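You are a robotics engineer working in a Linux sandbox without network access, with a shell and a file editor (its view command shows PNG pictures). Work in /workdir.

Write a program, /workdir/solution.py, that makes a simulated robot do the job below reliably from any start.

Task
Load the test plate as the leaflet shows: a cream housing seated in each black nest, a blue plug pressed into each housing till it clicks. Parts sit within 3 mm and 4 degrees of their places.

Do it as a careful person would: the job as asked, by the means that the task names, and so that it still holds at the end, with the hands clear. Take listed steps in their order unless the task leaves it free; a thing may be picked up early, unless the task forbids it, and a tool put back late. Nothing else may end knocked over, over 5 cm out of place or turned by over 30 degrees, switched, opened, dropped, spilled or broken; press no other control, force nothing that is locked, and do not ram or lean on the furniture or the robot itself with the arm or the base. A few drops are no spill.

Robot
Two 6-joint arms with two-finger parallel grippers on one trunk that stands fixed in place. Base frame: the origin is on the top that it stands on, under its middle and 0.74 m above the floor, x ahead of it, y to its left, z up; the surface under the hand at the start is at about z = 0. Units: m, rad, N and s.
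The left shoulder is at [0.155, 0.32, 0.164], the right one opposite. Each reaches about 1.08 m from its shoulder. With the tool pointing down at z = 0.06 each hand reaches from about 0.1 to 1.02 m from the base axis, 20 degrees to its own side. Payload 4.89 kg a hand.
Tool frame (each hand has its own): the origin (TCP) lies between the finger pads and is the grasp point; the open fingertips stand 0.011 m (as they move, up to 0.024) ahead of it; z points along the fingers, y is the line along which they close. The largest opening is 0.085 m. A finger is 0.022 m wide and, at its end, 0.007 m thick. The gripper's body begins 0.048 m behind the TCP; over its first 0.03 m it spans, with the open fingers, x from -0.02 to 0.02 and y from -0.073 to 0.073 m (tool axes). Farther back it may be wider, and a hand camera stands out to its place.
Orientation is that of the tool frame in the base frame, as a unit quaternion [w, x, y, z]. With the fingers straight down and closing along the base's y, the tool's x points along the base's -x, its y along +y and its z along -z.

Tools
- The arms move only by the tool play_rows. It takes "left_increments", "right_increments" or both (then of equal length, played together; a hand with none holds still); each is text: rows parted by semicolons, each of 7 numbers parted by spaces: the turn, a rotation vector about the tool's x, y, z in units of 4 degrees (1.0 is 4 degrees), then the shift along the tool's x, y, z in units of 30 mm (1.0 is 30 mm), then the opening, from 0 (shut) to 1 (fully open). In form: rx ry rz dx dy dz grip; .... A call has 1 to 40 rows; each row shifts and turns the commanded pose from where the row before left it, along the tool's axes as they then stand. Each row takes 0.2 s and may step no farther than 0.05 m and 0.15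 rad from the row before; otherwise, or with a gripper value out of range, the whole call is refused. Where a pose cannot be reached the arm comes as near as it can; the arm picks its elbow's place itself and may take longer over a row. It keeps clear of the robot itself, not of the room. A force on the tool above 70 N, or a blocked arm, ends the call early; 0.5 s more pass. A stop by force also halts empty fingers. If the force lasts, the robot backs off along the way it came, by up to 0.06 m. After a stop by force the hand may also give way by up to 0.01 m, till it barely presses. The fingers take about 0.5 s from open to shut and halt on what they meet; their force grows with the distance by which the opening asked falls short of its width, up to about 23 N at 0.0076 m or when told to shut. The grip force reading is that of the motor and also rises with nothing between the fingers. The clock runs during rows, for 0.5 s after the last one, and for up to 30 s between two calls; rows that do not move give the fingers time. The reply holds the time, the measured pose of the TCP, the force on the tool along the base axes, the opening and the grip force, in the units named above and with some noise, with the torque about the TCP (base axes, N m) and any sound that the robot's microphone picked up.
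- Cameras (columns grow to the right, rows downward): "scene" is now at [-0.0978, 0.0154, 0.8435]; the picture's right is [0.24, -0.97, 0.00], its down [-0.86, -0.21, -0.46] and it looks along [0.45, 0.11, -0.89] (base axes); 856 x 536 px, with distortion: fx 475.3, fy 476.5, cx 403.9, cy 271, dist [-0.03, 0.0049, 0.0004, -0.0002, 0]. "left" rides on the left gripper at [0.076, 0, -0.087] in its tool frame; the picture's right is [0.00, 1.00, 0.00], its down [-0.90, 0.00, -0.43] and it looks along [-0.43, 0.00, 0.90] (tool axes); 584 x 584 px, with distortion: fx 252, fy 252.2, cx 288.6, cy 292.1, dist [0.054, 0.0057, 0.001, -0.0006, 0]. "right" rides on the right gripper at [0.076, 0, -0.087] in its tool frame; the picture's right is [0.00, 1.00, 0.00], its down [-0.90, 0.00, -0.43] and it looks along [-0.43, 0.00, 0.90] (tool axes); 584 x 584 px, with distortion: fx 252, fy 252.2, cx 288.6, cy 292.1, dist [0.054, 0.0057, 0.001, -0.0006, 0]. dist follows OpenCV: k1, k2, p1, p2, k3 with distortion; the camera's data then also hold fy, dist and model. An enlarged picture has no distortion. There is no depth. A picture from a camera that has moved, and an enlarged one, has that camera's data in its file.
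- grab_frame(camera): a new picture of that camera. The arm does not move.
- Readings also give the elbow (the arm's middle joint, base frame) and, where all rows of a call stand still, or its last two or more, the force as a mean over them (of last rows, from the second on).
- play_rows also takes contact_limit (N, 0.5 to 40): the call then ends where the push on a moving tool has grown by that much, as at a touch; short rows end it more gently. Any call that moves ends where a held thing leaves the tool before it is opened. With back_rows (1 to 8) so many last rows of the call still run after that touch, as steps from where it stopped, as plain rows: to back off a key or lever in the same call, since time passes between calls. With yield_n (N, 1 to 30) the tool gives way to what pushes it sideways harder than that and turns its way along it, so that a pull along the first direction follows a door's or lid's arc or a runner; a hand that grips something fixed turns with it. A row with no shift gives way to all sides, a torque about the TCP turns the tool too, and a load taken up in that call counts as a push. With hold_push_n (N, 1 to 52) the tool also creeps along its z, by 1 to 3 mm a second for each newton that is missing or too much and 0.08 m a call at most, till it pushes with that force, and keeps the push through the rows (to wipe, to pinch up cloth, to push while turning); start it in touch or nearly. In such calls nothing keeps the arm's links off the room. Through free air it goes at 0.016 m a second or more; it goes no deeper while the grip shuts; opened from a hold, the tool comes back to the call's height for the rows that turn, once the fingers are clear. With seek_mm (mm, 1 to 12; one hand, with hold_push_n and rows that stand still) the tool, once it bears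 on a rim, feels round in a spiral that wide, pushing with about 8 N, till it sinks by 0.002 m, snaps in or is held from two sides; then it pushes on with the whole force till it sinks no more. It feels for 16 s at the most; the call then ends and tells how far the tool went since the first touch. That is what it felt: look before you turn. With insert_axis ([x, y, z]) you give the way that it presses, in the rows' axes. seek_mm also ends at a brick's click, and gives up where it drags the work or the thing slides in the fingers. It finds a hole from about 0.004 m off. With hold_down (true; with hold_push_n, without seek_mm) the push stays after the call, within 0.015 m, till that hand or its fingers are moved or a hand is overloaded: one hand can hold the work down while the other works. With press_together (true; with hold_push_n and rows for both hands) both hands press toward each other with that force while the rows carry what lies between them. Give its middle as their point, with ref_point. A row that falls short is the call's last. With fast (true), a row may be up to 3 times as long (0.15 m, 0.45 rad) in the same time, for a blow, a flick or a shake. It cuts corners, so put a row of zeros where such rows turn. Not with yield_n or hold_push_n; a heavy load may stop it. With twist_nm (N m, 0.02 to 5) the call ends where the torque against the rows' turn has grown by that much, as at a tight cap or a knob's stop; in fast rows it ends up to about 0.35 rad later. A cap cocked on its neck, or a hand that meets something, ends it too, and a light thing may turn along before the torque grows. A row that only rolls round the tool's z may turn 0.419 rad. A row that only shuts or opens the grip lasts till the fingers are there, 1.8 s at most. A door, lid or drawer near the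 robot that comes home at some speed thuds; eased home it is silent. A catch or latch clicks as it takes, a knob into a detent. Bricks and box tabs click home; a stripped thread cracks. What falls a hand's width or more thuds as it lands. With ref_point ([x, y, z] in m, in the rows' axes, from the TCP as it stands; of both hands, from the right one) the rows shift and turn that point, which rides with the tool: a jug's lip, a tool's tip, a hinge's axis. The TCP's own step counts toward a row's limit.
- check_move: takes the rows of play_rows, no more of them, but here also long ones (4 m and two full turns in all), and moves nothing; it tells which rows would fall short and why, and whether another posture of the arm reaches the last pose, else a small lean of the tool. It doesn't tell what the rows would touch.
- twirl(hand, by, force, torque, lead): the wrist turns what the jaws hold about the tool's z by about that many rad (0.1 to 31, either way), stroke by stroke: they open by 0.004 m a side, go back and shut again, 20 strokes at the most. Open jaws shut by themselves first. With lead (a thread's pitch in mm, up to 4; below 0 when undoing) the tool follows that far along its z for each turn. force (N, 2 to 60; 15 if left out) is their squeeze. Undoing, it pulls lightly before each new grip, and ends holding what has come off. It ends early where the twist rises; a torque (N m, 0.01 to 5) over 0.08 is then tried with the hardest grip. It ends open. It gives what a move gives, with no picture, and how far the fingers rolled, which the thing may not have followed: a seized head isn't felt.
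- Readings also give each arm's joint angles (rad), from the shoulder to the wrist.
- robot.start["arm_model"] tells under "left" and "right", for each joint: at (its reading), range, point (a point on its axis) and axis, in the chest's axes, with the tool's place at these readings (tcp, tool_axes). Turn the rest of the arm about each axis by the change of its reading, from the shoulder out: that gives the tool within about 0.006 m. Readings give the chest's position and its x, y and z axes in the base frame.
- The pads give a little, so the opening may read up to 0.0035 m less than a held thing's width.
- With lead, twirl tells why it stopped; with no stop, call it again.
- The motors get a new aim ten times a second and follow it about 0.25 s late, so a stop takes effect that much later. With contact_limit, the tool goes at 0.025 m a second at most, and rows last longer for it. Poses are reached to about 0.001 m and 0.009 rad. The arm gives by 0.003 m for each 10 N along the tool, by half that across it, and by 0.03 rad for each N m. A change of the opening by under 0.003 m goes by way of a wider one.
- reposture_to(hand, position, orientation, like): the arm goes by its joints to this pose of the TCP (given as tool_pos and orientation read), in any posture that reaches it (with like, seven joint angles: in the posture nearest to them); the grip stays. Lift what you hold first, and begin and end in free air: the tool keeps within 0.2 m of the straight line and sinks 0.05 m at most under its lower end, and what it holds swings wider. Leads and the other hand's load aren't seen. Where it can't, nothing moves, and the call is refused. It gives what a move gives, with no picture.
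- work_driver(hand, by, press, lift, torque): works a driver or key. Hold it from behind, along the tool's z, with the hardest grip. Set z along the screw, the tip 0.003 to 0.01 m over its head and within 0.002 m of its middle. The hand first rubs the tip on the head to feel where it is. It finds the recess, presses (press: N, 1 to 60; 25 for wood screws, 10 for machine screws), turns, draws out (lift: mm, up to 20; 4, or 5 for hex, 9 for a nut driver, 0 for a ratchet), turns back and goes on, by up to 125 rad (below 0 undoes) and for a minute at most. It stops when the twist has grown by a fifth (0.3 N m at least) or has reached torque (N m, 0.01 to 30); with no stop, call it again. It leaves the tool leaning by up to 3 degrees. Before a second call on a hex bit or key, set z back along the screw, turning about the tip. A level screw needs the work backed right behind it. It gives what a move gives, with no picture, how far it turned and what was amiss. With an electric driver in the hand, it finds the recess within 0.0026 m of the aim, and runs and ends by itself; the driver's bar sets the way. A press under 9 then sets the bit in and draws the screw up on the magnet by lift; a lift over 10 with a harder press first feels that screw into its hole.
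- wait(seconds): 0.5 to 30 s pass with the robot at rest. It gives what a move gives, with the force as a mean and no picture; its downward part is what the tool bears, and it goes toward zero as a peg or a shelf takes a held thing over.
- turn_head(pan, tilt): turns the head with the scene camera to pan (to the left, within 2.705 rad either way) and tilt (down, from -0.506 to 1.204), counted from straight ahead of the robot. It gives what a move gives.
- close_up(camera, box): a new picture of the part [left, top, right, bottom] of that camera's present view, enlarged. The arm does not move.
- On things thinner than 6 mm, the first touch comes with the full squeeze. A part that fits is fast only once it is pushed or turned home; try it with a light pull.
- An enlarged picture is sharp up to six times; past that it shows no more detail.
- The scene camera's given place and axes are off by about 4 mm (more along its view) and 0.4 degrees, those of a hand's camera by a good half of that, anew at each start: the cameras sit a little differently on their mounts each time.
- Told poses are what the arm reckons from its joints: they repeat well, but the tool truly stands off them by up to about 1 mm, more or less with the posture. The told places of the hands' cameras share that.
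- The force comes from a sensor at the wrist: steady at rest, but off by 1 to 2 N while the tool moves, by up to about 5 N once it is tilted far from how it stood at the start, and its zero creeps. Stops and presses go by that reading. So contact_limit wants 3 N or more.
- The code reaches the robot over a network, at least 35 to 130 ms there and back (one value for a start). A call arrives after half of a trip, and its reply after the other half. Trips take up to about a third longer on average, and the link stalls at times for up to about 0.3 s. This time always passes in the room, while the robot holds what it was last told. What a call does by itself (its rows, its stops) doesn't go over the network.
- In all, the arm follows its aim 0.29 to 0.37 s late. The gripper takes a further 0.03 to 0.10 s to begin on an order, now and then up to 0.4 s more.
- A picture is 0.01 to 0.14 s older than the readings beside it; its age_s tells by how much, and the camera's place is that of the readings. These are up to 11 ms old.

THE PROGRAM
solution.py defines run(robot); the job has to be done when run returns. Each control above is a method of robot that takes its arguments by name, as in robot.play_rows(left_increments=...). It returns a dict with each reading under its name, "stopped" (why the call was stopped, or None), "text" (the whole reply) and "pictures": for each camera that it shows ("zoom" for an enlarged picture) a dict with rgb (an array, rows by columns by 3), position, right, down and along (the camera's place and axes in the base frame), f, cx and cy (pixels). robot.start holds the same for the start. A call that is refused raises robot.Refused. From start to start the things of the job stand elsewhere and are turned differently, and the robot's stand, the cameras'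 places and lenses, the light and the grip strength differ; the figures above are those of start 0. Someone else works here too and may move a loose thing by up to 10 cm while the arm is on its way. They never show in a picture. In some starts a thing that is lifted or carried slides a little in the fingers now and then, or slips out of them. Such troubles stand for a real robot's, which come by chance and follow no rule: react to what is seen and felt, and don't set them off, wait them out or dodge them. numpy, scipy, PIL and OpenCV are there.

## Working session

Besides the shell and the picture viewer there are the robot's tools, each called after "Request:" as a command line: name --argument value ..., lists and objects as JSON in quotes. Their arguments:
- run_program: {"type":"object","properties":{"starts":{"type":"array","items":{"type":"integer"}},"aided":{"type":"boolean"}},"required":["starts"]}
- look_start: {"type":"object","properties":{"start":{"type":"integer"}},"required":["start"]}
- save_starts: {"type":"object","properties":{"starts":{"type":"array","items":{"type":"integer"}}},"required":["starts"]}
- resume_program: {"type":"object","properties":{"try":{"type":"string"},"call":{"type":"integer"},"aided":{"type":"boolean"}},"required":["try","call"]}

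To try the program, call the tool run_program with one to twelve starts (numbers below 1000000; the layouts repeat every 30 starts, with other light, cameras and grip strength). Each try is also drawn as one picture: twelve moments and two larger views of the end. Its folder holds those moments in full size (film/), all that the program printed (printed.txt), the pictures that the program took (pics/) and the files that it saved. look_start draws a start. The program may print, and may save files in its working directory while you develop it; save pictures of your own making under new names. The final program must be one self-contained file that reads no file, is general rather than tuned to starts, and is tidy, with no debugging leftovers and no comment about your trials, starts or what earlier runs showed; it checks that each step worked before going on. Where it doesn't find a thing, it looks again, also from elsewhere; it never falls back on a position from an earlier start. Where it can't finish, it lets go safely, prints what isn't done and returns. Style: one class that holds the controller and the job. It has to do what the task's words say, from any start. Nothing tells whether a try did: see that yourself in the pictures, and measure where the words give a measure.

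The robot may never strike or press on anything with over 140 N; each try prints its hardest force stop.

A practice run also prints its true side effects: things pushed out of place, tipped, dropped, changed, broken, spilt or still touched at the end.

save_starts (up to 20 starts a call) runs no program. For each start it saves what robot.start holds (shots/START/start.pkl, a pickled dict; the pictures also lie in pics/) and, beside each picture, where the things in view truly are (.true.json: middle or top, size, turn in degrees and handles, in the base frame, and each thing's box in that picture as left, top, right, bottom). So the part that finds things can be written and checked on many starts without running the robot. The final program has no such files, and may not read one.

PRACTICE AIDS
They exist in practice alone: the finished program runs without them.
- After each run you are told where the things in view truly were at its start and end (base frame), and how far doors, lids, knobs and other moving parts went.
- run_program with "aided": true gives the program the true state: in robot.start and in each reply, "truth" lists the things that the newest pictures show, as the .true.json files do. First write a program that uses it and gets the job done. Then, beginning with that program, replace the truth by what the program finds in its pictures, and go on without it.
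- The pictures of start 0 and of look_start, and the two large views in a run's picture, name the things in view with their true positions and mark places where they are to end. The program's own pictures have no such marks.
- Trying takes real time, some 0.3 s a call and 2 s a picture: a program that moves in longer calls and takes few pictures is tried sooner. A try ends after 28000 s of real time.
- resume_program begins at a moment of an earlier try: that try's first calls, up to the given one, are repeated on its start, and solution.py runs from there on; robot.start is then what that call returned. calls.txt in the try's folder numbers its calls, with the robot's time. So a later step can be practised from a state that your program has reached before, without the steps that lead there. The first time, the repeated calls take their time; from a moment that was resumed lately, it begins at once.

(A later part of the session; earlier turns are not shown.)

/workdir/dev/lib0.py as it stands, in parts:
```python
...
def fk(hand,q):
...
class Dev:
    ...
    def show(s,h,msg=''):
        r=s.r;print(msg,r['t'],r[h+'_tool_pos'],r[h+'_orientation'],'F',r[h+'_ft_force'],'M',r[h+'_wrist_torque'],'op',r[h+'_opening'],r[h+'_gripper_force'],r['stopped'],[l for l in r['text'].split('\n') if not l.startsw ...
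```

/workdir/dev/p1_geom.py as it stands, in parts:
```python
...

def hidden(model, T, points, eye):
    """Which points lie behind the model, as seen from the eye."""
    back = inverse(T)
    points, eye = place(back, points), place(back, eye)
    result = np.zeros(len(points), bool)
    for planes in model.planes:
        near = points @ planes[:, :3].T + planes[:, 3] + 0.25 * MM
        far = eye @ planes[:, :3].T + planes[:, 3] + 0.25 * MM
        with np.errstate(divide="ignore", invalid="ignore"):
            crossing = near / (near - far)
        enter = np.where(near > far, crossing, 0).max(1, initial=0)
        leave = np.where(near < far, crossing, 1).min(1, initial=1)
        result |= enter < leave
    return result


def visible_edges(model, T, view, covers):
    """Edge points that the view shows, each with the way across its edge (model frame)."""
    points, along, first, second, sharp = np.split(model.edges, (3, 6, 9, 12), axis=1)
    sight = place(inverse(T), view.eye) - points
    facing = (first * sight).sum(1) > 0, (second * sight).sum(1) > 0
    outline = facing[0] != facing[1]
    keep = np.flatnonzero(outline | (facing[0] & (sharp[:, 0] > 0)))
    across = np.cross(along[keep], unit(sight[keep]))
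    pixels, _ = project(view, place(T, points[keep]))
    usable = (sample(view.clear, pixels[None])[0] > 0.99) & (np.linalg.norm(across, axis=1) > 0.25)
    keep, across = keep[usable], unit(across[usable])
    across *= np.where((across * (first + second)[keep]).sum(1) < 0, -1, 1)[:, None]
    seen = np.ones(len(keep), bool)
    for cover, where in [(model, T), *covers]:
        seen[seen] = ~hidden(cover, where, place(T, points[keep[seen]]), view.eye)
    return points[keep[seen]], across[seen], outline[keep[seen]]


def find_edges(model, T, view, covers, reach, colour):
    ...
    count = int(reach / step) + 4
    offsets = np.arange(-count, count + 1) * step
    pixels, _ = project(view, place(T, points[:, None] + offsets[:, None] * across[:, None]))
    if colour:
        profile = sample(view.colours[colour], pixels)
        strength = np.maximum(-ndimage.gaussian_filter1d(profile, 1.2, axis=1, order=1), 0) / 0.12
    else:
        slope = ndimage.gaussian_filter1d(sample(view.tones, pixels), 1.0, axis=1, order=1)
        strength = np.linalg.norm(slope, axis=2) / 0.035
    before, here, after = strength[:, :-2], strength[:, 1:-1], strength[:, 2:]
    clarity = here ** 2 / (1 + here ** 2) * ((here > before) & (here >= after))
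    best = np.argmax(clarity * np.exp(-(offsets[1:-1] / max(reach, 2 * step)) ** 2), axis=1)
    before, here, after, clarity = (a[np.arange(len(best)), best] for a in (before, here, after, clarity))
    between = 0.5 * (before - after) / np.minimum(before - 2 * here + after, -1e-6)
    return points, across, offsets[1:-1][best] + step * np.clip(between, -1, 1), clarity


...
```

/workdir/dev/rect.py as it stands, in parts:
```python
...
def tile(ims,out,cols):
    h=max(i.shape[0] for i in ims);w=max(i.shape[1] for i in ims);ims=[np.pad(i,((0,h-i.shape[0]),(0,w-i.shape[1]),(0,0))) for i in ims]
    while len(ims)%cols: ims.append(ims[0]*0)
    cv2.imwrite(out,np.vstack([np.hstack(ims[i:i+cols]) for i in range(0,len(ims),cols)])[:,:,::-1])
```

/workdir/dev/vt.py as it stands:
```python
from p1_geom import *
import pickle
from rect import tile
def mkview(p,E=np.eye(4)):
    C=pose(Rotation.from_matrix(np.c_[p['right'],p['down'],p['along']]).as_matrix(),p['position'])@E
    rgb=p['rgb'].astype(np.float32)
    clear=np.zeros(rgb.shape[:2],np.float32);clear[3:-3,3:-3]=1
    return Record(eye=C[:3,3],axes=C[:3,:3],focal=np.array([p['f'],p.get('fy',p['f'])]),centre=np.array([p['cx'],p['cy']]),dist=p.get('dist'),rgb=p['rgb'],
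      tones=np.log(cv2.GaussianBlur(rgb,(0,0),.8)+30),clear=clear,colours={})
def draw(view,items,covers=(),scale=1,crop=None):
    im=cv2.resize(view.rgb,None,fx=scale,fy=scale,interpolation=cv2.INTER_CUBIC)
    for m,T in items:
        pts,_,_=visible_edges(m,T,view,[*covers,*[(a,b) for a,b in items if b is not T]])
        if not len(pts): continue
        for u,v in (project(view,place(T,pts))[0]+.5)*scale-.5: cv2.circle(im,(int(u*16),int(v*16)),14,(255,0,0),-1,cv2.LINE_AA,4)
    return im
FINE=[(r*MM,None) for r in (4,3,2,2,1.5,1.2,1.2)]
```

View /workdir/dev/a.png

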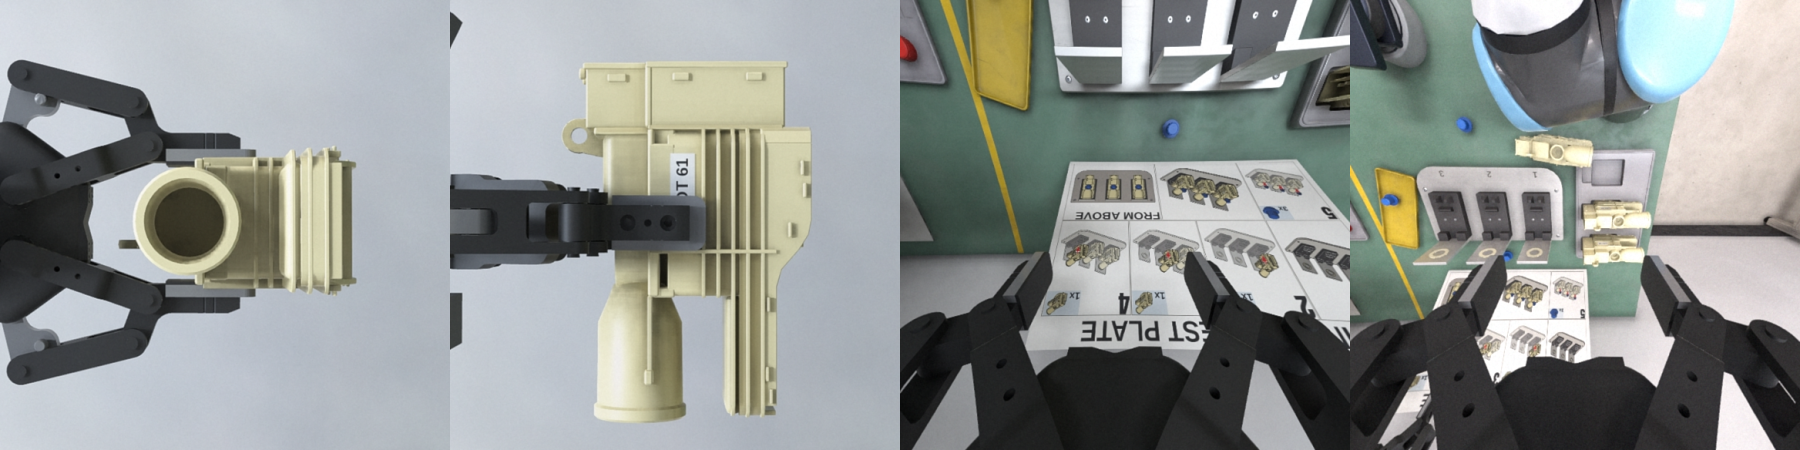

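```bash
cd /workdir/dev && cp p1_geom.py old_geom.py && sed -i 's/from p1_geom/from old_geom/' vt.py && cat > p1_pose.py <<'E'
"""Loads the test plate: a housing into each nest, then a plug into each housing."""
import itertools
from types import SimpleNamespace as Record

import cv2
import numpy as np
from scipy import ndimage
from scipy.sparse.csgraph import dijkstra
from scipy.spatial import ConvexHull
from scipy.spatial.transform import Rotation

MM = 0.001
DEGREE = np.pi / 180
AHEAD, LEFT, UP = np.eye(3)


# ---------------------------------------------------------------- poses

def length(v):
    return np.linalg.norm(v, axis=-1)


def unit(v):
    return np.asarray(v, float) / np.maximum(length(v), 1e-12)[..., None]


def wrap(angle):
    return (angle + np.pi) % (2 * np.pi) - np.pi


def pose(rotation, position):
    T = np.tile(np.eye(4), np.shape(position)[:-1] + (1, 1))
    T[..., :3, :3], T[..., :3, 3] = rotation, position
    return T


def shift(x=0.0, y=0.0, z=0.0):
    return pose(np.eye(3), (x, y, z))


def turn(x=0.0, y=0.0, z=0.0):
    return pose(cv2.Rodrigues(np.array([x, y, z], float))[0], (0, 0, 0))


def inverse(T):
    return np.linalg.inv(T)


def place(T, points):
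    return np.asarray(points, float) @ T[:3, :3].T + T[:3, 3]


def rotation_of(T):
    return Rotation.from_matrix(T[..., :3, :3]).as_rotvec()


def heading(T):
    return np.arctan2(T[1, 0], T[0, 0])


def angle_between(a, b):
    return np.arccos(np.clip((a * b).sum(-1), -1, 1))


def apart(A, B):
    """Distance and angle between two poses."""
    return length((A - B)[..., :3, 3]), length(rotation_of(inverse(A) @ B))


def straight(A, B, step):
    """Poses on the straight way from A (left out) to B."""
    distance, angle = apart(A, B)
    count = int(max(distance / step, angle / (3 * step))) + 1
    about = rotation_of(inverse(A) @ B)
    return [pose((A @ turn(*about * s))[:3, :3], A[:3, 3] + s * (B - A)[:3, 3])
            for s in np.arange(1, count + 1) / count]


E
cat > p2_shape.py <<'E'
# ---------------------------------------------------------------- shapes (drawn in mm)

def block(x, y, z):
    return list(itertools.product(x, y, z))


def rounded(x, y, radius, heights):
    """Upright prism on a rectangle with round corners."""
    corners = [(x[1] - radius, y[1] - radius), (x[0] + radius, y[1] - radius),
               (x[0] + radius, y[0] + radius), (x[1] - radius, y[0] + radius)]
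    return [(cx + radius * np.cos(a), cy + radius * np.sin(a), z)
            for k, (cx, cy) in enumerate(corners)
            for a in (k + np.arange(4) / 3) * np.pi / 2 for z in heights]


def turned(axis, centre, *sections):
    """Round body along an axis; each section is (place on the axis, radius)."""
    return [np.insert(np.add(centre, radius * np.array([np.cos(a), np.sin(a)])), axis, along)
            for along, radius in sections for a in np.arange(24) * np.pi / 12]


def shape(solids, soft=(), circles=(), spacing=2.5):
    """Model made of convex solids, with points along every edge that a picture may show.

    Edges of soft solids show in outline only. Circles are marks on a face:
    (axis, side that faces out, centre, place on the axis, radius).
    An edge row holds point, direction, both face normals and whether it is sharp.
    """
    rows, planes, corners = [], [], []
    for number, points in enumerate([*solids, *soft]):
        points = np.array(points, float)
        hull = ConvexHull(points)
        corners.append(points[hull.vertices] * MM)
        planes.append(np.unique(hull.equations.round(5), axis=0) * (1, 1, 1, MM))
        for face, neighbours in enumerate(hull.neighbors):
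            for opposite, other in enumerate(neighbours):
                first, second = hull.equations[[face, other], :3]
                if other < face or first @ second > 0.9995:
                    continue
                a, b = points[np.delete(hull.simplices[face], opposite)]
                count = max(1, round(length(b - a) / spacing))
                sharp = number < len(solids) and first @ second < 0.75
                rows += [[*(a + (b - a) * (k + 0.5) / count) * MM, *unit(b - a), *first, *second, sharp]
                         for k in range(count)]
    for axis, side, centre, along, radius in circles:
        normal = np.eye(3)[axis] * side
        for a in np.linspace(0, 2 * np.pi, max(10, int(9 * radius / spacing)), endpoint=False):
            spoke = np.insert([np.cos(a), np.sin(a)], axis, 0)
            point = np.insert(np.array(centre, float), axis, along) + radius * spoke
            rows.append([*point * MM, *np.cross(normal, spoke), *normal, *normal, True])
    points = np.vstack(corners)
    return Record(edges=np.array(rows), planes=planes, corners=corners, points=points,
                  middle=(points.min(0) + points.max(0)) / 2, size=np.ptp(points, axis=0),
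                  boxes=np.array([(part.min(0), part.max(0)) for part in corners]))


# Housing: origin under the middle of its foot, x toward the connector, the tube at -x.
HOUSING = shape(
    solids=[
        [(x, y, z) for x, z in ((45.2, 0), (9.8, 0), (0, 4), (-11, 14), (45.2, 14)) for y in (-23.5, 23.5)],
        block((-22, 45.5), (-22.6, 22.6), (33, 66.3)),
        block((-22, 11.7), (-23.8, 23.8), (62.7, 66.5)),
        block((47, 73.5), (-18, 18), (11, 66.8)),
        block((47, 72.5), (-12.8, 12.8), (66.8, 92.3)),
        block((-57.5, -22), (-22.8, 22.8), (65, 66.8)),
        turned(0, (0, 70.3), (-73.5, 19.2), (-68.7, 19.2)),
        turned(2, (-4.9, 0), (66, 14.5), (80.6, 14.5)),
    ],
    soft=[
        rounded((-70.5, 46), (-25.3, 25.3), 7, (19.8, 32.8)) + rounded((-70.5, 46), (-23.5, 23.5), 5, (14.3,)),
        rounded((-22, 46), (-26, 26), 4, (32, 45.3)),
        turned(0, (0, 70.3), (-68.7, 18), (-32.4, 17.5), (-17.5, 11)),
        rounded((11.3, 45.2), (-15, 15), 4, (66, 83)) + rounded((12.8, 45.2), (-13, 13), 3, (85.5,)),
        turned(1, (45.3, 97.1), (7.5, 7.3), (11.2, 7.3)) + block((38, 52.6), (7.5, 11.2), (85,)),
    ],
    circles=[(2, 1, (-4.9, 0), 80.6, 11.5), (0, -1, (0, 70.3), -73.5, 15.2)])

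# Plug: origin under the middle of its spigot.
PLUG = shape(
    solids=[turned(2, (0, 0), (7.5, 14.5), (10, 14.5))],
    soft=[turned(2, (0, 0), (0, 9.7), (2, 11.2), (7.5, 11.2)),
          turned(2, (0, 0), (10, 9), (25, 9), (26, 7.9))],
    circles=[(2, 1, (0, 0), 26, 7.9)], spacing=1.5)

# Plate: origin on the bench under the middle nest's screws, x toward the uprights.
NEST_Y = (110, 0, -110)
PLATE = shape(
    solids=[rounded((-126.5, 0), (-174, 174), 46, (0, 12)) + block((72,), (-174, 174), (0, 12))]
    + [np.add(solid, (0, y, 0)) for y in NEST_Y for solid in (
        rounded((-68.5, 54.5), (-33.6, 33.6), 3, (12, 30)),
        block((32.5, 54.5), (11, 33.6), (30, 43.3)),
        block((32.5, 54.5), (-33.6, -11), (30, 43.3)),
        block((54.8, 62), (-33.6, 33.6), (12, 133.3)))],
    circles=[mark for y in NEST_Y for mark in (
        (2, 1, (0, y - 12), 30.3, 3.1), (2, 1, (0, y + 12), 30.3, 3.1), (0, -1, (y, 101.5), 54.5, 17.3))],
    spacing=4)


E
cat > p3_arm.py <<'E'
# ---------------------------------------------------------------- arms

SIDE = {"left": -1, "right": 1}
OTHER = {"left": "right", "right": "left"}
JOINT_LOW = np.array([-2.9, -1.6, 0.25, -1.1, 0.4, -3.02])
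JOINT_HIGH = np.array([2.9, 1.9, 2.83, 4.7, 2.74, 3.02])
UPPER_ARM, FOREARM, OFFSET, WRIST, HAND = 0.425, 0.392, 0.134, 0.1, 0.242
# Limbs: base, shoulder, upper arm, elbow, forearm and the three parts of the wrist.
LIMB_RADII = np.array([0.06, 0.06, 0.05, 0.055, 0.04, 0.04, 0.04, 0.04])
LIMB_BALLS = np.array([(limb, s) for limb, count in enumerate((0, 5, 8, 3, 9, 4, 4, 3))
                       for s in np.linspace(0, 1, count)])
WIDEST = 0.085
DOWN = turn(y=np.pi)
CAMERA = shift(0.076, 0, -0.087) @ turn(y=-25.5 * DEGREE) @ turn(z=np.pi / 2)


def shoulder_of(hand):
    return np.array([0.06, -0.42 * SIDE[hand], 0.164])


def forward(hand, joints):
    """Tool poses and the ends of the limbs for a table of joint angles."""
    side, shoulder = SIDE[hand], shoulder_of(hand)
    q = np.atleast_2d(joints).T[..., None]
    out = AHEAD * np.cos(q[0]) + LEFT * np.sin(side * q[0])
    aside = side * np.cross(UP, out)
    upper, fore, raised = (out * np.sin(a) + UP * np.cos(a) for a in (q[1], q[1] + q[2], q[1] + q[2] - q[3]))
    link = side * np.cross(aside, raised)
    elbow = shoulder + UPPER_ARM * upper
    cuff = elbow + FOREARM * fore + 0.007 * aside
    knee = cuff + (OFFSET - 0.007) * aside
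    wrist = knee + WRIST * link
    z = aside * np.cos(q[4]) - raised * np.sin(q[4])
    x = -link * np.cos(q[5]) - np.cross(z, link) * np.sin(side * q[5])
    limbs = np.stack(np.broadcast_arrays(
        shoulder - 0.164 * UP, shoulder + 0.02 * UP,
        shoulder + 0.038 * aside, shoulder + 0.158 * aside,
        shoulder + 0.138 * aside, shoulder + 0.138 * aside + 0.4 * upper,
        elbow + 0.027 * aside, elbow + 0.147 * aside,
        elbow + 0.007 * aside, cuff,
        cuff - 0.02 * aside, cuff + 0.12 * aside,
        knee - 0.01 * link, knee + 0.11 * link,
        wrist - 0.02 * z, wrist + 0.06 * z), 1)
    return pose(np.stack([x, np.cross(z, x), z], -1), wrist + HAND * z), limbs.reshape(-1, 8, 2, 3)


def solve(hand, tools):
    """Joint angles (elbow up) for a table of tool poses; NaN where a pose is too far or too near."""
    side = SIDE[hand]
    x, _, z, tcp = np.reshape(tools, (-1, 4, 4))[:, :3].transpose(2, 0, 1)
    wrist = tcp - HAND * z - shoulder_of(hand)
    with np.errstate(invalid="ignore", divide="ignore"):
        swing = side * np.arctan2(wrist[:, 1], wrist[:, 0]) - np.arcsin(OFFSET / length(wrist[:, :2]))
        out = AHEAD * np.cos(swing)[:, None] + LEFT * np.sin(side * swing)[:, None]
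        aside = side * np.cross(UP, out)
        link = side * unit(np.cross(z, aside))
        knee = wrist - WRIST * link
        reach, height = (knee * out).sum(1), knee[:, 2]
        bend = np.arccos((reach ** 2 + height ** 2 - UPPER_ARM ** 2 - FOREARM ** 2) / (2 * UPPER_ARM * FOREARM))
    lift = np.arctan2(reach, height) - np.arctan2(FOREARM * np.sin(bend), UPPER_ARM + FOREARM * np.cos(bend))
    pitch = np.arctan2(-link[:, 2], (link * out).sum(1))
    roll = side * np.arctan2(-(x * np.cross(z, link)).sum(1), -(x * link).sum(1))
    return np.stack([wrap(swing), lift, bend, wrap(lift + bend - pitch - 1.8) + 1.8,
                     angle_between(aside, z), roll], 1)


def fingertip(opening):
    """How far the fingertips stand ahead of the TCP; they swing forward as they close."""
    return np.sqrt(0.0575 ** 2 - (opening / 2 - 0.0057) ** 2) - 0.033


def gripper_balls(opening):
    """Balls (x, y, z, radius) that fill the gripper and its camera, in the tool frame."""
    half, tip = opening / MM / 2, fingertip(opening) / MM
    knuckle, crank = np.array([half + 24, tip - 48]), np.array([54 + 0.28 * half, -76 + 0.2 * half])
    finger = [(x, half + 3.6, tip - 3.6, 3.8) for x in (-7.5, 0, 7.5)]
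    finger += [(x, half + 5.8, tip - back, 6) for x in (-5.5, 5.5) for back in (11, 20, 29)]
    finger += [(x, half + 14, tip - 38, 8) for x in (-6, 6)]
    finger += [(x, *knuckle + s * (crank - knuckle), 8.5) for x in (-6, 6) for s in np.linspace(0, 1, 4)]
    finger += [(x, half * s + 8, (tip - 37) * s - 60 * (1 - s), 7.5) for x in (-12, 12) for s in (0.5, 0.85)]
    body = [(0, y, -68, 21) for y in (-26, 0, 26)] + [(0, 0, z, 40) for z in (-108, -135, -165)]
    body += [(81, 0, -98, 22), (58, 0, -115, 18)] + [(-44, y, z, 19) for y in (-8, 8) for z in (-94, -110)]
    return np.vstack([finger, np.multiply(finger, (1, -1, 1, 1)), body]) * MM


def rod(a, b, radius):
    """Obstacle: a round bar from a to b."""
    way = unit(np.subtract(b, a))
    across = unit(np.cross(way, (0.36, 0.48, 0.8)))
    return Record(pose=pose(np.c_[way, across, np.cross(way, across)], a), radius=radius,
                  boxes=np.array([[(0, 0, 0), (length(np.subtract(b, a)), 0, 0)]]))


def solid(boxes, where=np.eye(4)):
    """Obstacle: boxes (low corner, high corner) in a frame."""
    return Record(pose=where, radius=0.0, boxes=np.array(boxes, float))


TRUNK = [rod((0, 0, 0), (0, 0, 0.09), 0.052), rod((-0.035, 0, 0.17), (-0.11, 0, 0.86), 0.04),
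         solid([[(-0.09, -0.032, 0.1), (0.068, 0.032, 0.18)]])]
ROOMY = 0.03


def room_gaps(centres, radii, obstacles):
    """Gap between each ball and the nearest obstacle, up to ROOMY."""
    flat, sizes = centres.reshape(-1, 3), np.broadcast_to(radii, centres.shape[:-1]).ravel()
    gaps = np.full(len(flat), ROOMY)
    for obstacle in obstacles:
        local = (flat - obstacle.pose[:3, 3]) @ obstacle.pose[:3, :3]
        low, high = obstacle.boxes[:, 0], obstacle.boxes[:, 1]
        outside = np.maximum(low.min(0) - local, local - high.max(0))
        near = np.flatnonzero((outside < (sizes + obstacle.radius + ROOMY)[:, None]).all(1))
        outside = np.maximum(low - local[near, None], local[near, None] - high)
        distance = length(np.maximum(outside, 0)) + np.minimum(outside.max(2), 0)
        gaps[near] = np.minimum(gaps[near], distance.min(1) - sizes[near] - obstacle.radius)
    return gaps.reshape(centres.shape[:-1])


def limb_gaps(centres, radii, limbs, which):
    """Least gap between the balls and some limbs of the same arm, for each posture."""
    start, way = limbs[:, which, 0], limbs[:, which, 1] - limbs[:, which, 0]
    offset = centres[:, :, None] - start[:, None]
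    along = np.clip(np.einsum("nbkc,nkc->nbk", offset, way) / (way * way).sum(-1)[:, None], 0, 1)
    distance = length(offset - along[..., None] * way[:, None])
    return (distance - LIMB_RADII[which] - radii[:, None]).min((1, 2))


def clearance(hand, joints, balls, obstacles):
    """Least gap to the room and to the arm itself for each posture; -1 where it can't be taken."""
    joints = np.atleast_2d(joints)
    gaps = np.full(len(joints), -1.0)
    valid = np.flatnonzero(((joints > JOINT_LOW) & (joints < JOINT_HIGH)).all(1))
    limb, share = LIMB_BALLS[:, 0].astype(int), LIMB_BALLS[:, 1:]
    for first in range(0, len(valid), 200):
        rows = valid[first:first + 200]
        tools, limbs = forward(hand, joints[rows])
        held = balls[:, :3] @ tools[:, :3, :3].transpose(0, 2, 1) + tools[:, None, :3, 3]
        arm = limbs[:, limb, 0] * (1 - share) + limbs[:, limb, 1] * share
        gaps[rows] = np.min([
            room_gaps(held, balls[:, 3], obstacles).min(1),
            room_gaps(arm, LIMB_RADII[limb] + np.where(limb > 1, 0.012, -0.004), obstacles).min(1),
            limb_gaps(held, balls[:, 3], limbs, [0, 1, 2, 4]) - 0.025,
            limb_gaps(arm[:, limb > 4], LIMB_RADII[limb[limb > 4]], limbs, [0, 1, 2]) - 0.036,
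            length(limbs[:, 7, 0, :2] - shoulder_of(hand)[:2]) - OFFSET - 0.01], 0)
    return gaps


def sweep(start, end, step):
    """Joint angles on the straight way from start (left out) to end."""
    return np.linspace(start, end, int(np.abs(end - start).max() / step) + 2)[1:]


def route(hand, start, goal, gaps_of, height_cost, random):
    """Cheapest free way between two postures, as a list of postures, or None.

    Way points are drawn round the direct way; a leg is tested only when the best way uses it.
    """
    ends = np.array([start, goal])
    wanted = 0.012
    allowed = np.minimum(gaps_of(ends) - 1.5 * MM, wanted)
    tools = forward(hand, ends)[0]
    rises = [shift(z=z) @ tool for tool in tools for z in (0.02, 0.04, 0.07, 0.1, 0.13, 0.17, 0.22, 0.3)]
    for count, scatter in ((0, 0), (150, 0.07), (400, 0.15)):
        drawn = forward(hand, start + random.random((count, 1)) * (goal - start)
                        + random.normal(0, 2 * scatter, (count, 6)) * (0, 0, 0, 0, 0, 1))[0]
        drawn[:, :2, 3] += random.normal(0, scatter, (count, 2))
        drawn[:, 2, 3] += random.random(count) ** 2 * 0.3
        nodes = solve(hand, [*rises, *drawn] if count else rises[:0])
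        nodes = np.vstack([ends, nodes[gaps_of(nodes) >= wanted]])
        spots = forward(hand, nodes)[0][:, :3, 3]
        costs = length(spots[:, None] - spots) + 0.1 * length(nodes[:, None] - nodes) + 0.03
        costs *= 1 + height_cost * (spots[:, None, 2] + spots[:, 2]) / 2
        needs = np.r_[allowed, np.full(len(nodes) - 2, wanted)]
        free = set()
        for _ in range(500):
            total, before = dijkstra(costs, indices=1, return_predecessors=True)
            if np.isinf(total[0]):
                break
            way = [0]
            while way[-1] != 1:
                way.append(before[way[-1]])
            for a, b in zip(way, way[1:]):
                if (a, b) not in free:
                    postures = sweep(nodes[a], nodes[b], 0.025)
                    if (gaps_of(postures) < np.linspace(needs[a], needs[b], len(postures))).any():
                        costs[a, b] = costs[b, a] = 0
                        break
                    free.add((a, b))
            else:
                return nodes[way]
    return None


E
cat p1_pose.py p2_shape.py p3_arm.py > core.py && python3 - <<'E'
import time
from core import *
import lib0,pickle
rng=np.random.default_rng(0)
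for h in SIDE:
    q=rng.uniform(JOINT_LOW,JOINT_HIGH,(500,6));T,L=forward(h,q)
    print(max(np.abs(T[i]-lib0.fk(h,q[i])).max() for i in range(50)))
    q2=solve(h,T);ok=np.abs(q2-q).max(1)<1e-6;print(ok.mean(), np.nanmax(np.abs(forward(h,q2)[0]-T)))
    t=time.time();g=clearance(h,q,gripper_balls(.085),TRUNK+[solid(PLATE.boxes,shift(.35,.1))]*6);print(time.time()-t,(g>0).mean())
print(CAMERA-lib0.CAM, fingertip(.085),fingertip(.018),fingertip(.05))
for s in range(30):
    d=pickle.load(open(f'../shots/{s}/start.pkl','rb'));print(s,round(-np.degrees(d['left_joint angles'][0])),d['left_tool_pos'],d['right_tool_pos'],end=' | ' if s%2==0 else '\n')
E
```

```text
2.220446049250313e-16
0.762 1.7208456881689926e-15
0.056447505950927734 0.572
2.220446049250313e-16
0.72 1.3322676295501878e-15
0.04623532295227051 0.64
[[ 5.52674090e-17  1.47156501e-05 -1.11096808e-04  0.00000000e+00]
 [ 0.00000000e+00  6.12323400e-17  0.00000000e+00  0.00000000e+00]
 [ 2.63612018e-17 -1.11096808e-04 -1.47156501e-05  0.00000000e+00]
 [ 0.00000000e+00  0.00000000e+00  0.00000000e+00  0.00000000e+00]] 0.011181557238286656 0.02440522624291276 0.021164194815394423
0 43 [0.4056, 0.5612, 0.3282] [0.3831, 0.0648, 0.3896] | 1 29 [0.5087, 0.5131, 0.311] [0.3852, 0.0491, 0.3983]
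2 89 [0.2074, 0.9192, 0.3907] [0.3854, 0.0518, 0.3687] | 3 -2 [0.2698, 0.2785, 0.345] [0.3849, 0.0526, 0.3934]
4 72 [0.3504, 0.8941, 0.3242] [0.3837, 0.0595, 0.3144] | 5 89 [0.2073, 0.9198, 0.3153] [0.4658, 0.0903, 0.335]
6 88 [0.2074, 0.9172, 0.404] [0.3877, 0.0231, 0.383] | 7 -1 [0.5129, 0.2822, 0.3112] [0.5613, 0.0094, 0.3114]
8 11 [0.2259, 0.3158, 0.4041] [0.5597, 0.0363, 0.304] | 9 0 [0.6533, 0.2818, 0.2721] [0.6536, -0.282, 0.2719]
10 0 [0.6536, 0.2817, 0.2722] [0.3869, 0.0319, 0.3602] | 11 89 [0.2068, 0.9237, 0.3447] [0.3856, 0.0451, 0.4047]
12 30 [0.437, 0.486, 0.3517] [0.3883, 0.0135, 0.354] | 13 -8 [0.2937, 0.2542, 0.3814] [0.6535, -0.2816, 0.2727]
14 97 [0.1494, 0.7926, 0.3478] [0.3871, 0.0319, 0.3232] | 15 44 [0.4101, 0.5711, 0.3209] [0.3861, 0.0437, 0.3602]
16 0 [0.6534, 0.2818, 0.2727] [0.5131, -0.2821, 0.2719] | 17 89 [0.2065, 0.9255, 0.3229] [0.5613, 0.0097, 0.3324]
18 35 [0.4026, 0.4962, 0.3528] [0.4667, 0.0869, 0.3559] | 19 43 [0.3563, 0.5095, 0.3942] [0.3853, 0.0494, 0.3635]
20 38 [0.5174, 0.603, 0.3649] [0.5611, -0.0138, 0.309] | 21 17 [0.5496, 0.4294, 0.3214] [0.5579, -0.0621, 0.3514]
22 72 [0.3509, 0.8954, 0.3408] [0.3864, 0.0386, 0.3763] | 23 -8 [0.2969, 0.2504, 0.3438] [0.6542, -0.2825, 0.2721]
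24 44 [0.4292, 0.5942, 0.3324] [0.3876, 0.015, 0.3814] | 25 89 [0.2068, 0.9224, 0.3817] [0.3847, 0.0554, 0.3047]
26 26 [0.4346, 0.4516, 0.3785] [0.4739, 0.0235, 0.3907] | 27 5 [0.244, 0.3018, 0.4] [0.387, 0.0331, 0.3605]
28 88 [0.208, 0.9147, 0.3245] [0.4739, 0.0262, 0.3916] | 29 89 [0.2062, 0.9242, 0.326] [0.3855, 0.0446, 0.3298]
```

```bash
cd /workdir/dev && cat > p4_see.py <<'E'
# ---------------------------------------------------------------- pictures

MAT_HUE = np.array([-0.2, -0.1])


def hues(rgb):
    """Red and blue against green, and brightness, each as a logarithm."""
    tones = np.log(cv2.GaussianBlur(rgb.astype(np.float32), (0, 0), 0.7) + 8)
    return np.dstack([tones[..., 0] - tones[..., 1], tones[..., 2] - tones[..., 1], tones[..., 1]])


def colour_cast(rgb):
    """How far a camera's colours are off, judged by the green mat; None if it shows too little mat."""
    red, blue, light = hues(rgb).reshape(-1, 3).T
    mat = (red < -0.09) & (red > -0.35) & (blue < 0.04) & (blue > -0.25) & (light > 4.3)
    return np.median([red[mat], blue[mat]], axis=1) - MAT_HUE if mat.mean() > 0.03 else None


def ramp(values, zero, one):
    return np.clip((values - zero) / (one - zero), 0, 1).astype(np.float32)


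def make_view(picture, cast):
    """A picture with its camera and its colour maps; clear is 1 where nothing hides the bench."""
    red, blue, light = np.moveaxis(hues(picture["rgb"]) - np.r_[cast, 0].astype(np.float32), 2, 0)
    lit = ramp(light, 3.2, 3.8)
    colours = {
        "cream": ramp(red, -0.13, -0.05) * ramp(blue - red / 2, -0.03, -0.11) * ramp(blue, -0.75, -0.55) * lit,
        "blue": ramp(blue, 0.18, 0.36) * ramp(red, -0.05, -0.18),
        "mat": ramp(red, -0.07, -0.14) * ramp(blue, 0.12, 0.03) * lit,
        "dark": ramp(light - np.percentile(light, 60), -0.1, -0.5) * ramp(np.hypot(red, blue), 0.2, 0.12)}
    clear = np.zeros(light.shape, np.float32)
    clear[3:-3, 3:-3] = 1
    axes = Rotation.from_matrix(np.c_[picture["right"], picture["down"], picture["along"]]).as_matrix()
    return Record(eye=np.array(picture["position"]), axes=axes, dist=picture.get("dist"),
                  focal=np.array([picture["f"], picture.get("fy", picture["f"])]),
                  centre=np.array([picture["cx"], picture["cy"]]), colours=colours, clear=clear,
                  tones=np.log(cv2.GaussianBlur(picture["rgb"].astype(np.float32), (0, 0), 0.8) + 30))


def project(view, points):
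    """Pixels of points (base frame) and their depths."""
    local = (points - view.eye) @ view.axes
    depth = np.maximum(local[..., 2:], 1e-3)
    flat = np.clip(local[..., :2] / depth, -3, 3)
    if view.dist is not None:
        k1, k2, p1, p2, _ = view.dist
        x, y = flat[..., :1], flat[..., 1:]
        r2 = np.minimum(x * x + y * y, 4)
        flat = flat * (1 + k1 * r2 + k2 * r2 * r2) + np.concatenate(
            [2 * p1 * x * y + p2 * (r2 + 2 * x * x), p1 * (r2 + 2 * y * y) + 2 * p2 * x * y], -1)
    return flat * view.focal + view.centre, depth[..., 0]


def sample(image, pixels):
    """Picture values at a table of pixels; zero outside the picture."""
    return cv2.remap(image, np.clip(pixels, -9, 9999).astype(np.float32), None, cv2.INTER_LINEAR)


def fill(image, pixels, value):
    cv2.fillConvexPoly(image, cv2.convexHull(np.int32(pixels * 8)), value, cv2.LINE_8, 3)


def paint(image, view, solids, value):
    """Paints the outlines of convex solids (tables of points) into an image of the view."""
    for points in solids:
        pixels, depth = project(view, points)
        if (depth > 0.01).sum() > 2:
            fill(image, pixels[depth > 0.01], value)


def robot_solids(hand, tool, opening):
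    """The arm and its gripper as convex solids that hide things in a picture."""
    ball = unit([p for p in block(*[(-1, 0, 1)] * 3) if any(p)])
    half, tip = opening / MM / 2, fingertip(opening) / MM
    pad = block((-12.5, 12.5), (half - 0.7, half + 9), (tip + 1.2, tip - 38))
    link = block((-20, 20), (half, half + 33), (tip - 43, tip - 54))
    parts = [pad + block((-12.5, 12.5), (half + 13,), (tip - 4, tip - 38)),
             link + block((-14, 14), (half, half + 14), (tip - 26,)),
             link + block((-22, 22), (4, 76), (-62, -90))]
    parts = [np.multiply(part, (1, side, 1)) for part in parts for side in (1, -1)]
    parts.append(block((-22, 22), (-40, 40), (-47, -80)) + turned(2, (0, 0), (-72, 39), (-95, 40)))
    limbs = forward(hand, solve(hand, tool))[1][0]
    return [place(tool, np.multiply(part, MM)) for part in parts] + [
        (np.linspace(a, b, 4)[:, None] + 1.15 * radius * ball).reshape(-1, 3)
        for (a, b), radius in zip(limbs, LIMB_RADII)]


E
python3 - <<'E'
s=open('old_geom.py').read()
i=s.index('def hidden(')
open('p5_fit.py','w').write(s[i:].replace('np.linalg.norm(across, axis=1)','length(across)').replace('np.linalg.norm(slope, axis=2)','length(slope)')+'\n\n')
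E
cat > p8_base.py <<'E'
class Halt(Exception):
    pass
class Base:
    def __init__(self, robot):
        self.robot = robot
        self.reading = robot.start
        self.grip = {hand: 1.0 for hand in SIDE}
        self.random = np.random.default_rng(0)
        self.log=[]
    def tool(self, hand):
        w, x, y, z = self.reading[hand + "_orientation"]
        return pose(Rotation.from_quat([x, y, z, w]).as_matrix(), self.reading[hand + "_tool_pos"])
    def rows(self, hand, poses):
        poses = np.array([self.tool(hand), *poses])
        steps = inverse(poses[:-1]) @ poses[1:]
        table = np.c_[rotation_of(steps) / (4 * DEGREE), steps[:, :3, 3] / 0.03, np.full(len(steps), self.grip[hand])]
        return {hand + "_increments": "; ".join(" ".join(f"{v:.5f}" for v in row) for row in table)}
    def play(self, hand, poses, **guards):
        for first in range(0, len(poses), 39):
            part = list(poses[first:first + 39])
            self.reading = self.robot.play_rows(**self.rows(hand, part + part[-1:]), **guards)
            if self.reading["stopped"]:
                print('STOP',self.reading['stopped']);return False
        return True
    def line(self,hand,T,step=.03,**k): return self.play(hand,straight(self.tool(hand),T,step),**k)
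    def others(self,hand):
        o=OTHER[hand];T=self.tool(o);limbs=forward(o,solve(o,T))[1][0]
        return [rod(a,b,r+.015) for (a,b),r in zip(limbs,LIMB_RADII)]+[rod(*place(T,[(0,0,-.03),(0,0,-.13)]),.105)]
    def travel(self,hand,goal,room,step=.04):
        balls=gripper_balls(self.reading[hand+'_opening']);obs=room+TRUNK+self.others(hand)
        way=route(hand,solve(hand,self.tool(hand))[0],goal,lambda q:clearance(hand,q,balls,obs),0,self.random)
        if way is None: print('no way');return False
        poses=[self.tool(hand)]
        for a,b in zip(way,way[1:]):
            fine=forward(hand,sweep(a,b,.004))[0]
            d,an=apart(fine[:-1],fine[1:]);run=np.r_[0,np.cumsum(np.maximum(d/step,an/(3.3*step)))]
            n=int(run[-1])+1
            poses+=list(fine[np.minimum(np.searchsorted(run,np.linspace(0,run[-1],n+1)[1:]),len(fine)-1)])
            poses.append(poses[-1])
        ok=self.play(hand,poses[1:])
        e=apart(self.tool(hand),poses[-1])
        if e[0]>.002: print('short',e,self.reading['text'][:200])
        return ok
    def shot(self,cam,tag,box=None):
        r=self.robot.grab_frame(camera=cam) if box is None else self.robot.close_up(camera=cam,box=box)
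        p=r['pictures'][cam if box is None else 'zoom']
        self.log.append(dict(tag=tag,cam=cam,pic=p,truth=r.get('truth'),T={h:self.tool(h) for h in SIDE},op={h:self.reading[h+'_opening'] for h in SIDE}))
        return r
E
cat > e8.py <<'E'
import pickle
def run(robot):
    d=Base(robot)
    room=[solid([[(.4,-2,0),(2,2,.28)],[(-2,-2,-1),(2,2,.07)],[(.7,-2,0),(2,2,2)]])]
    def go(h,x,y,z,yaw,pitch=0):
        T=shift(x,y,z)@turn(z=yaw)@DOWN@turn(y=pitch);return d.travel(h,solve(h,T)[0],room)
    for h in SIDE:
        T=d.tool(h);d.line(h,shift(-max(0,T[0,3]-.55),0,.43-T[2,3])@T)
    go('right',.35,-.3,.45,0)
    d.shot('right','r0')
    go('left',.5,.42,.42,0,.2);d.shot('left','l0')
    go('left',.3,.8,.42,0,0);d.shot('left','l1')
    go('left',-.1,.9,.42,1.6,0);d.shot('scene','s')
    go('right',.25,.2,.42,0,0);d.shot('right','r1')
    go('right',.5,.0,.42,0,.2);d.shot('right','r2')
    pickle.dump(d.log,open('log.pkl','wb'))
E
cat p1_pose.py p2_shape.py p3_arm.py p4_see.py p5_fit.py > core.py; cat core.py p8_base.py e8.py > ../solution.py
```

```text
(no output)
```

Request:
run_program --starts '[36,38,40,43,44,46]' --aided true

```text
start 36: the program ran to its end; ended at 25 s after 14 calls; force stops 0; side effects: none; picture: runs/012_start36/film.png
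truly, at the start (base frame, m): valve housing middle [0.221, 0.727, 0.06], turned -89.0 degrees; valve housing middle [0.167, 0.558, 0.051], turned -36.0 degrees; valve housing middle [0.415, 0.729, 0.06], turned -89.0 degrees; test plug middle [0.145, 0.258, 0.013], turned 59.0 degrees; test plug middle [0.489, 0.234, 0.013], turned -124.0 degrees; test plug middle [0.441, 0.335, 0.015], turned -125.0 degrees; pocket tray middle [0.318, 0.727, 0.011], turned -89.0 degrees; retaining cap middle [0.388, 0.027, 0.012], turned 90.0 degrees; retaining cap middle [0.318, 0.027, 0.012], turned 90.0 degrees; diaphragm middle [0.388, -0.04, 0.012], turned 90.0 degrees; diaphragm middle [0.318, -0.04, 0.012], turned 90.0 degrees; diaphragm tray middle [0.318, -0.005, 0.005], turned -90.0 degrees; retaining cap middle [0.248, 0.027, 0.012], turned 90.0 degrees; plug tray middle [0.328, 0.165, 0.006], turned -90.0 degrees; plunger middle [0.388, -0.12, 0.018], turned 90.0 degrees; diaphragm middle [0.248, -0.04, 0.012], turned 90.0 degrees
truly, at the end (base frame, m): valve housing middle [0.221, 0.727, 0.06], turned -89.0 degrees; valve housing middle [0.166, 0.57, 0.051], turned -17.0 degrees; valve housing middle [0.415, 0.729, 0.06], turned -89.0 degrees; test plug middle [0.145, 0.258, 0.013], turned 59.0 degrees; test plug middle [0.489, 0.234, 0.013], turned -124.0 degrees; test plug middle [0.441, 0.335, 0.015], turned -125.0 degrees; retaining cap middle [0.388, 0.027, 0.012], turned 90.0 degrees; diaphragm middle [0.388, -0.04, 0.012], turned 90.0 degrees; plunger middle [0.388, -0.12, 0.018], turned 90.0 degrees; retaining cap middle [0.318, 0.027, 0.012], turned 90.0 degrees
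short (np.float64(0.0023430749027719016), np.float64(0.00456540152029591)) t: 17.5
left_tool_pos: [-0.1002, 0.8983, 0.4184]
left_orientation: [-0.001, 0.717, -0.697, 0.002]
left_ft_force: [0.0, -0.2, 0.3]
left_mean force: [-0.59, -0.48, -0.03]
left_wrist_torque: [0.03, 0.0,

start 38: the program ran to its end; ended at 22 s after 14 calls; force stops 0; side effects: none; picture: runs/012_start38/film.png
truly, at the start (base frame, m): valve housing middle [0.187, 0.283, 0.056], turned -97.0 degrees; valve housing middle [0.335, 0.417, 0.06], turned -90.0 degrees; valve housing middle [0.432, 0.417, 0.06], turned -90.0 degrees; test plug middle [0.31, -0.13, 0.017], turned 110.0 degrees; test plug middle [0.141, 0.084, 0.013], turned 174.0 degrees; test plug middle [0.48, 0.125, 0.013], turned -27.0 degrees; pocket tray middle [0.335, 0.415, 0.011], turned -90.0 degrees; plug tray middle [0.345, -0.128, 0.006], turned -107.0 degrees; leaflet middle [0.632, 0.15, 0.133], turned -90.0 degrees; retaining cap middle [0.388, -0.273, 0.012], turned 90.0 degrees
truly, at the end (base frame, m): valve housing middle [0.215, 0.291, 0.057], turned -117.0 degrees; valve housing middle [0.335, 0.416, 0.06], turned -90.0 degrees; valve housing middle [0.432, 0.417, 0.06], turned -90.0 degrees; test plug middle [0.31, -0.13, 0.017], turned 110.0 degrees; test plug middle [0.141, 0.084, 0.013], turned 174.0 degrees; test plug middle [0.48, 0.125, 0.013], turned -27.0 degrees; leaflet middle [0.632, 0.15, 0.133], turned -90.0 degrees

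start 40: the program ran to its end; ended at 23 s after 14 calls; force stops 0; side effects: none; picture: runs/012_start40/film.png
truly, at the start (base frame, m): valve housing middle [0.189, 0.332, 0.057], turned -139.0 degrees; valve housing middle [0.355, 0.419, 0.06], turned -89.0 degrees; valve housing middle [0.452, 0.421, 0.06], turned -89.0 degrees; test plug middle [0.077, 0.056, 0.013], turned -12.0 degrees; test plug middle [0.125, -0.117, 0.013], turned 8.0 degrees; test plug middle [0.332, -0.132, 0.017], turned -154.0 degrees; leaflet middle [0.599, 0.07, 0.133], turned -82.0 degrees; pocket tray middle [0.355, 0.418, 0.011], turned -89.0 degrees; plug tray middle [0.349, -0.105, 0.006], turned -86.0 degrees
truly, at the end (base frame, m): valve housing middle [0.294, 0.464, 0.058], turned 147.0 degrees; valve housing middle [0.476, 0.479, 0.06], turned -104.0 degrees; valve housing middle [0.569, 0.455, 0.06], turned -105.0 degrees; test plug middle [0.077, 0.056, 0.013], turned -12.0 degrees; test plug middle [0.125, -0.117, 0.013], turned 8.0 degrees; test plug middle [0.332, -0.132, 0.017], turned -154.0 degrees; leaflet middle [0.599, 0.07, 0.133], turned -82.0 degrees
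short (np.float64(0.0024351591323771953), np.float64(0.0028663628560820103)) t: 16.1
left_tool_pos: [-0.101, 0.8987, 0.4218]
left_orientation: [-0.001, 0.718, -0.697, -0.001]
left_ft_force: [0.5, 0.6, -0.3]
left_mean force: [-0.42, 0.26, -0.05]
left_wrist_torque: [-0.1, 0.07,

start 43: the program ran to its end; ended at 25 s after 14 calls; force stops 0; side effects: load housing on the floor; picture: runs/012_start43/film.png
truly, at the start (base frame, m): valve housing middle [0.128, 0.275, 0.051], turned 18.0 degrees; valve housing middle [0.389, 0.366, 0.06], turned -103.0 degrees; valve housing middle [0.482, 0.341, 0.06], turned -102.0 degrees; test plug middle [0.163, -0.122, 0.013], turned -19.0 degrees; test plug middle [0.489, -0.088, 0.013], turned -98.0 degrees; test plug middle [0.148, -0.195, 0.013], turned -109.0 degrees; leaflet middle [0.623, 0.113, 0.133], turned -90.0 degrees; retaining cap middle [0.388, -0.323, 0.012], turned 90.0 degrees; diaphragm middle [0.388, -0.39, 0.012], turned 90.0 degrees; leaflet middle [0.612, -0.635, 0.133], turned -90.0 degrees; plunger middle [0.388, -0.47, 0.018], turned 90.0 degrees; retaining cap middle [0.318, -0.323, 0.012], turned 90.0 degrees; pocket tray middle [0.383, 0.36, 0.011], turned -103.0 degrees; plug tray middle [0.328, -0.185, 0.006], turned -90.0 degrees; diaphragm tray middle [0.318, -0.355, 0.005], turned -90.0 degrees; diaphragm middle [0.318, -0.39, 0.012], turned 90.0 degrees
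truly, at the end (base frame, m): valve housing middle [0.656, 0.564, -0.689], turned -135.0 degrees; valve housing middle [0.456, 0.43, 0.06], turned -153.0 degrees; valve housing middle [0.499, 0.344, 0.06], turned -152.0 degrees; test plug middle [0.163, -0.122, 0.013], turned -19.0 degrees; test plug middle [0.489, -0.088, 0.013], turned -98.0 degrees; test plug middle [0.148, -0.195, 0.013], turned -109.0 degrees; leaflet middle [0.64, 0.106, 0.133], turned -94.0 degrees

start 44: the program ran to its end; ended at 23 s after 14 calls; force stops 0; side effects: none; picture: runs/012_start44/film.png
truly, at the start (base frame, m): valve housing middle [0.188, 0.65, 0.06], turned -97.0 degrees; valve housing middle [0.408, 0.432, 0.052], turned 91.0 degrees; test plug middle [0.417, 0.32, 0.013], turned -74.0 degrees; test plug middle [0.079, 0.198, 0.013], turned -147.0 degrees; test plug middle [0.447, 0.053, 0.013], turned -21.0 degrees; leaflet middle [0.561, 0.477, 0.133], turned -86.0 degrees; retaining cap middle [0.338, -0.023, 0.012], turned 90.0 degrees; retaining cap middle [0.268, -0.023, 0.012], turned 90.0 degrees; diaphragm middle [0.338, -0.09, 0.012], turned 90.0 degrees; plug tray middle [0.278, 0.115, 0.006], turned -90.0 degrees; diaphragm tray middle [0.268, -0.055, 0.005], turned -90.0 degrees; diaphragm middle [0.268, -0.09, 0.012], turned 90.0 degrees; plunger middle [0.338, -0.17, 0.018], turned 90.0 degrees; retaining cap middle [0.198, -0.023, 0.012], turned 90.0 degrees; plunger middle [0.268, -0.17, 0.018], turned 90.0 degrees; diaphragm middle [0.198, -0.09, 0.012], turned 90.0 degrees
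truly, at the end (base frame, m): valve housing middle [0.092, 0.661, 0.06], turned -97.0 degrees; valve housing middle [0.188, 0.65, 0.06], turned -97.0 degrees; valve housing middle [0.408, 0.432, 0.052], turned 91.0 degrees; test plug middle [0.417, 0.32, 0.013], turned -74.0 degrees; test plug middle [0.079, 0.198, 0.013], turned -147.0 degrees; test plug middle [0.447, 0.053, 0.013], turned -21.0 degrees; retaining cap middle [0.338, -0.023, 0.012], turned 90.0 degrees; diaphragm middle [0.338, -0.09, 0.012], turned 90.0 degrees
short (np.float64(0.002465765601187543), np.float64(0.007399793923623059)) t: 22.5
left_tool_pos: [-0.0999, 0.8991, 0.4188]
left_orientation: [0.001, 0.716, -0.698, 0.001]
left_ft_force: [0.3, 0.9, 0.2]
left_mean force: [0.06, 0.77, 0.17]
left_wrist_torque: [-0.13, 0.04, 0.0

start 46: the program ran to its end; ended at 17 s after 14 calls; force stops 0; side effects: load housing is still touched; picture: runs/012_start46/film.png
truly, at the start (base frame, m): valve housing middle [0.193, 0.29, 0.052], turned -168.0 degrees; valve housing middle [0.348, 0.467, 0.06], turned -86.0 degrees; valve housing middle [0.445, 0.474, 0.06], turned -86.0 degrees; test plug middle [0.371, -0.108, 0.017], turned -174.0 degrees; test plug middle [0.123, 0.041, 0.013], turned 37.0 degrees; test plug middle [0.471, 0.213, 0.013], turned 130.0 degrees; leaflet middle [0.63, 0.194, 0.133], turned -90.0 degrees; diaphragm middle [0.388, -0.29, 0.012], turned 90.0 degrees; retaining cap middle [0.388, -0.223, 0.012], turned 90.0 degrees; plunger middle [0.388, -0.37, 0.018], turned 90.0 degrees; diaphragm middle [0.318, -0.29, 0.012], turned 90.0 degrees; leaflet middle [0.612, -0.535, 0.133], turned -90.0 degrees; retaining cap middle [0.318, -0.223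, 0.012], turned 90.0 degrees; plunger middle [0.318, -0.37, 0.018], turned 90.0 degrees; diaphragm tray middle [0.318, -0.255, 0.005], turned -90.0 degrees; plunger holder middle [0.318, -0.37, 0.007], turned -90.0 degrees
truly, at the end (base frame, m): valve housing middle [0.216, 0.296, 0.052], turned -180.0 degrees; valve housing middle [0.348, 0.467, 0.06], turned -86.0 degrees; valve housing middle [0.445, 0.474, 0.06], turned -86.0 degrees; test plug middle [0.371, -0.108, 0.017], turned -174.0 degrees; test plug middle [0.123, 0.041, 0.013], turned 37.0 degrees; test plug middle [0.471, 0.213, 0.013], turned 130.0 degrees; leaflet middle [0.63, 0.194, 0.133], turned -90.0 degrees; pocket tray middle [0.348, 0.466, 0.011], turned -86.0 degrees; plug tray middle [0.384, -0.083, 0.006], turned -101.0 degrees
STOP stopped in row 2 (left hand): the arm was blocked (upper arm on something outside); the commanded pose is now the measured one
short (np.float64(0.41641198349711317), np.float64(0.19664596017767808)) t: 9.2
left_tool_pos: [0.4997, 0.4346, 0.4187]
left_orientation: [-0.098, 0.002, 0.995, -0.005]
left_ft_force: [0.7, 0.8, -0.2]
left_wrist_torque: [-0.1, 0.13, 0.04]
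left_opening: 0.0851
left_gripper_
STOP stopped in row 2 (left hand): the arm was blocked (upper arm on something outside); the commanded pose is now the measured one
short (np.float64(0.7554687683815922), np.float64(1.601391378476943)) t: 10.2
left_tool_pos: [0.5005, 0.4416, 0.4185]
left_orientation: [-0.098, -0.004, 0.995, -0.005]
left_ft_force: [0.5, -0.2, -0.1]
left_wrist_torque: [0.0, 0.09, 0.0]
left_opening: 0.0851
left_gripper
short (np.float64(0.009893937537704425), np.float64(3.5280050696768637e-16)) t: 14.0
left_tool_pos: [0.5004, 0.4411, 0.4183]
left_orientation: [-0.098, -0.004, 0.995, -0.005]
left_ft_force: [0.1, 0.5, -0.3]
left_wrist_torque: [-0.08, 0.05, 0.03]
left_opening: 0.0851
left_gripp
```

```bash
cd /workdir/dev && cat > e9.py <<'E'
import pickle
def run(robot):
    d=Base(robot)
    room=[solid([[(.4,-2,0),(2,2,.28)],[(-2,-2,-1),(2,2,.03)],[(.7,-2,0),(2,2,2)],[(.2,0,0),(2,2,.14)]])]
    for h in SIDE:
        T=d.tool(h);d.line(h,shift(-max(0,T[0,3]-.55),0,.43-T[2,3])@T)
    c=np.array([.06,.3,.14])
    def look(e,c):
        z=unit(np.subtract(c,e));best=None
        for a in np.arange(24)*np.pi/12:
            x=unit(np.cross(z,UP+.01));T=pose(np.c_[x,np.cross(z,x),z],e)@turn(z=a)@turn(x=-.1)@inverse(CAMERA)
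            q=solve('right',T);g=clearance('right',q,gripper_balls(.085),room+TRUNK+d.others('right'))[0]
            if g>.012:
                cost=length(q[0]-solve('right',d.tool('right'))[0])
                if best is None or cost<best[0]: best=cost,q[0]
        if best is None: print('none',e);return
        d.travel('right',best[1],room);d.shot('right','sh')
    for e in [(.1,.0,.28),(.17,.02,.2),(.3,.1,.25),(.33,.2,.3),(.25,.25,.45),(.13,.1,.45)]: look(e,c)
    pickle.dump(d.log,open('log.pkl','wb'))
E
cat core.py p8_base.py e9.py > ../solution.py
```

```text
(no output)
```

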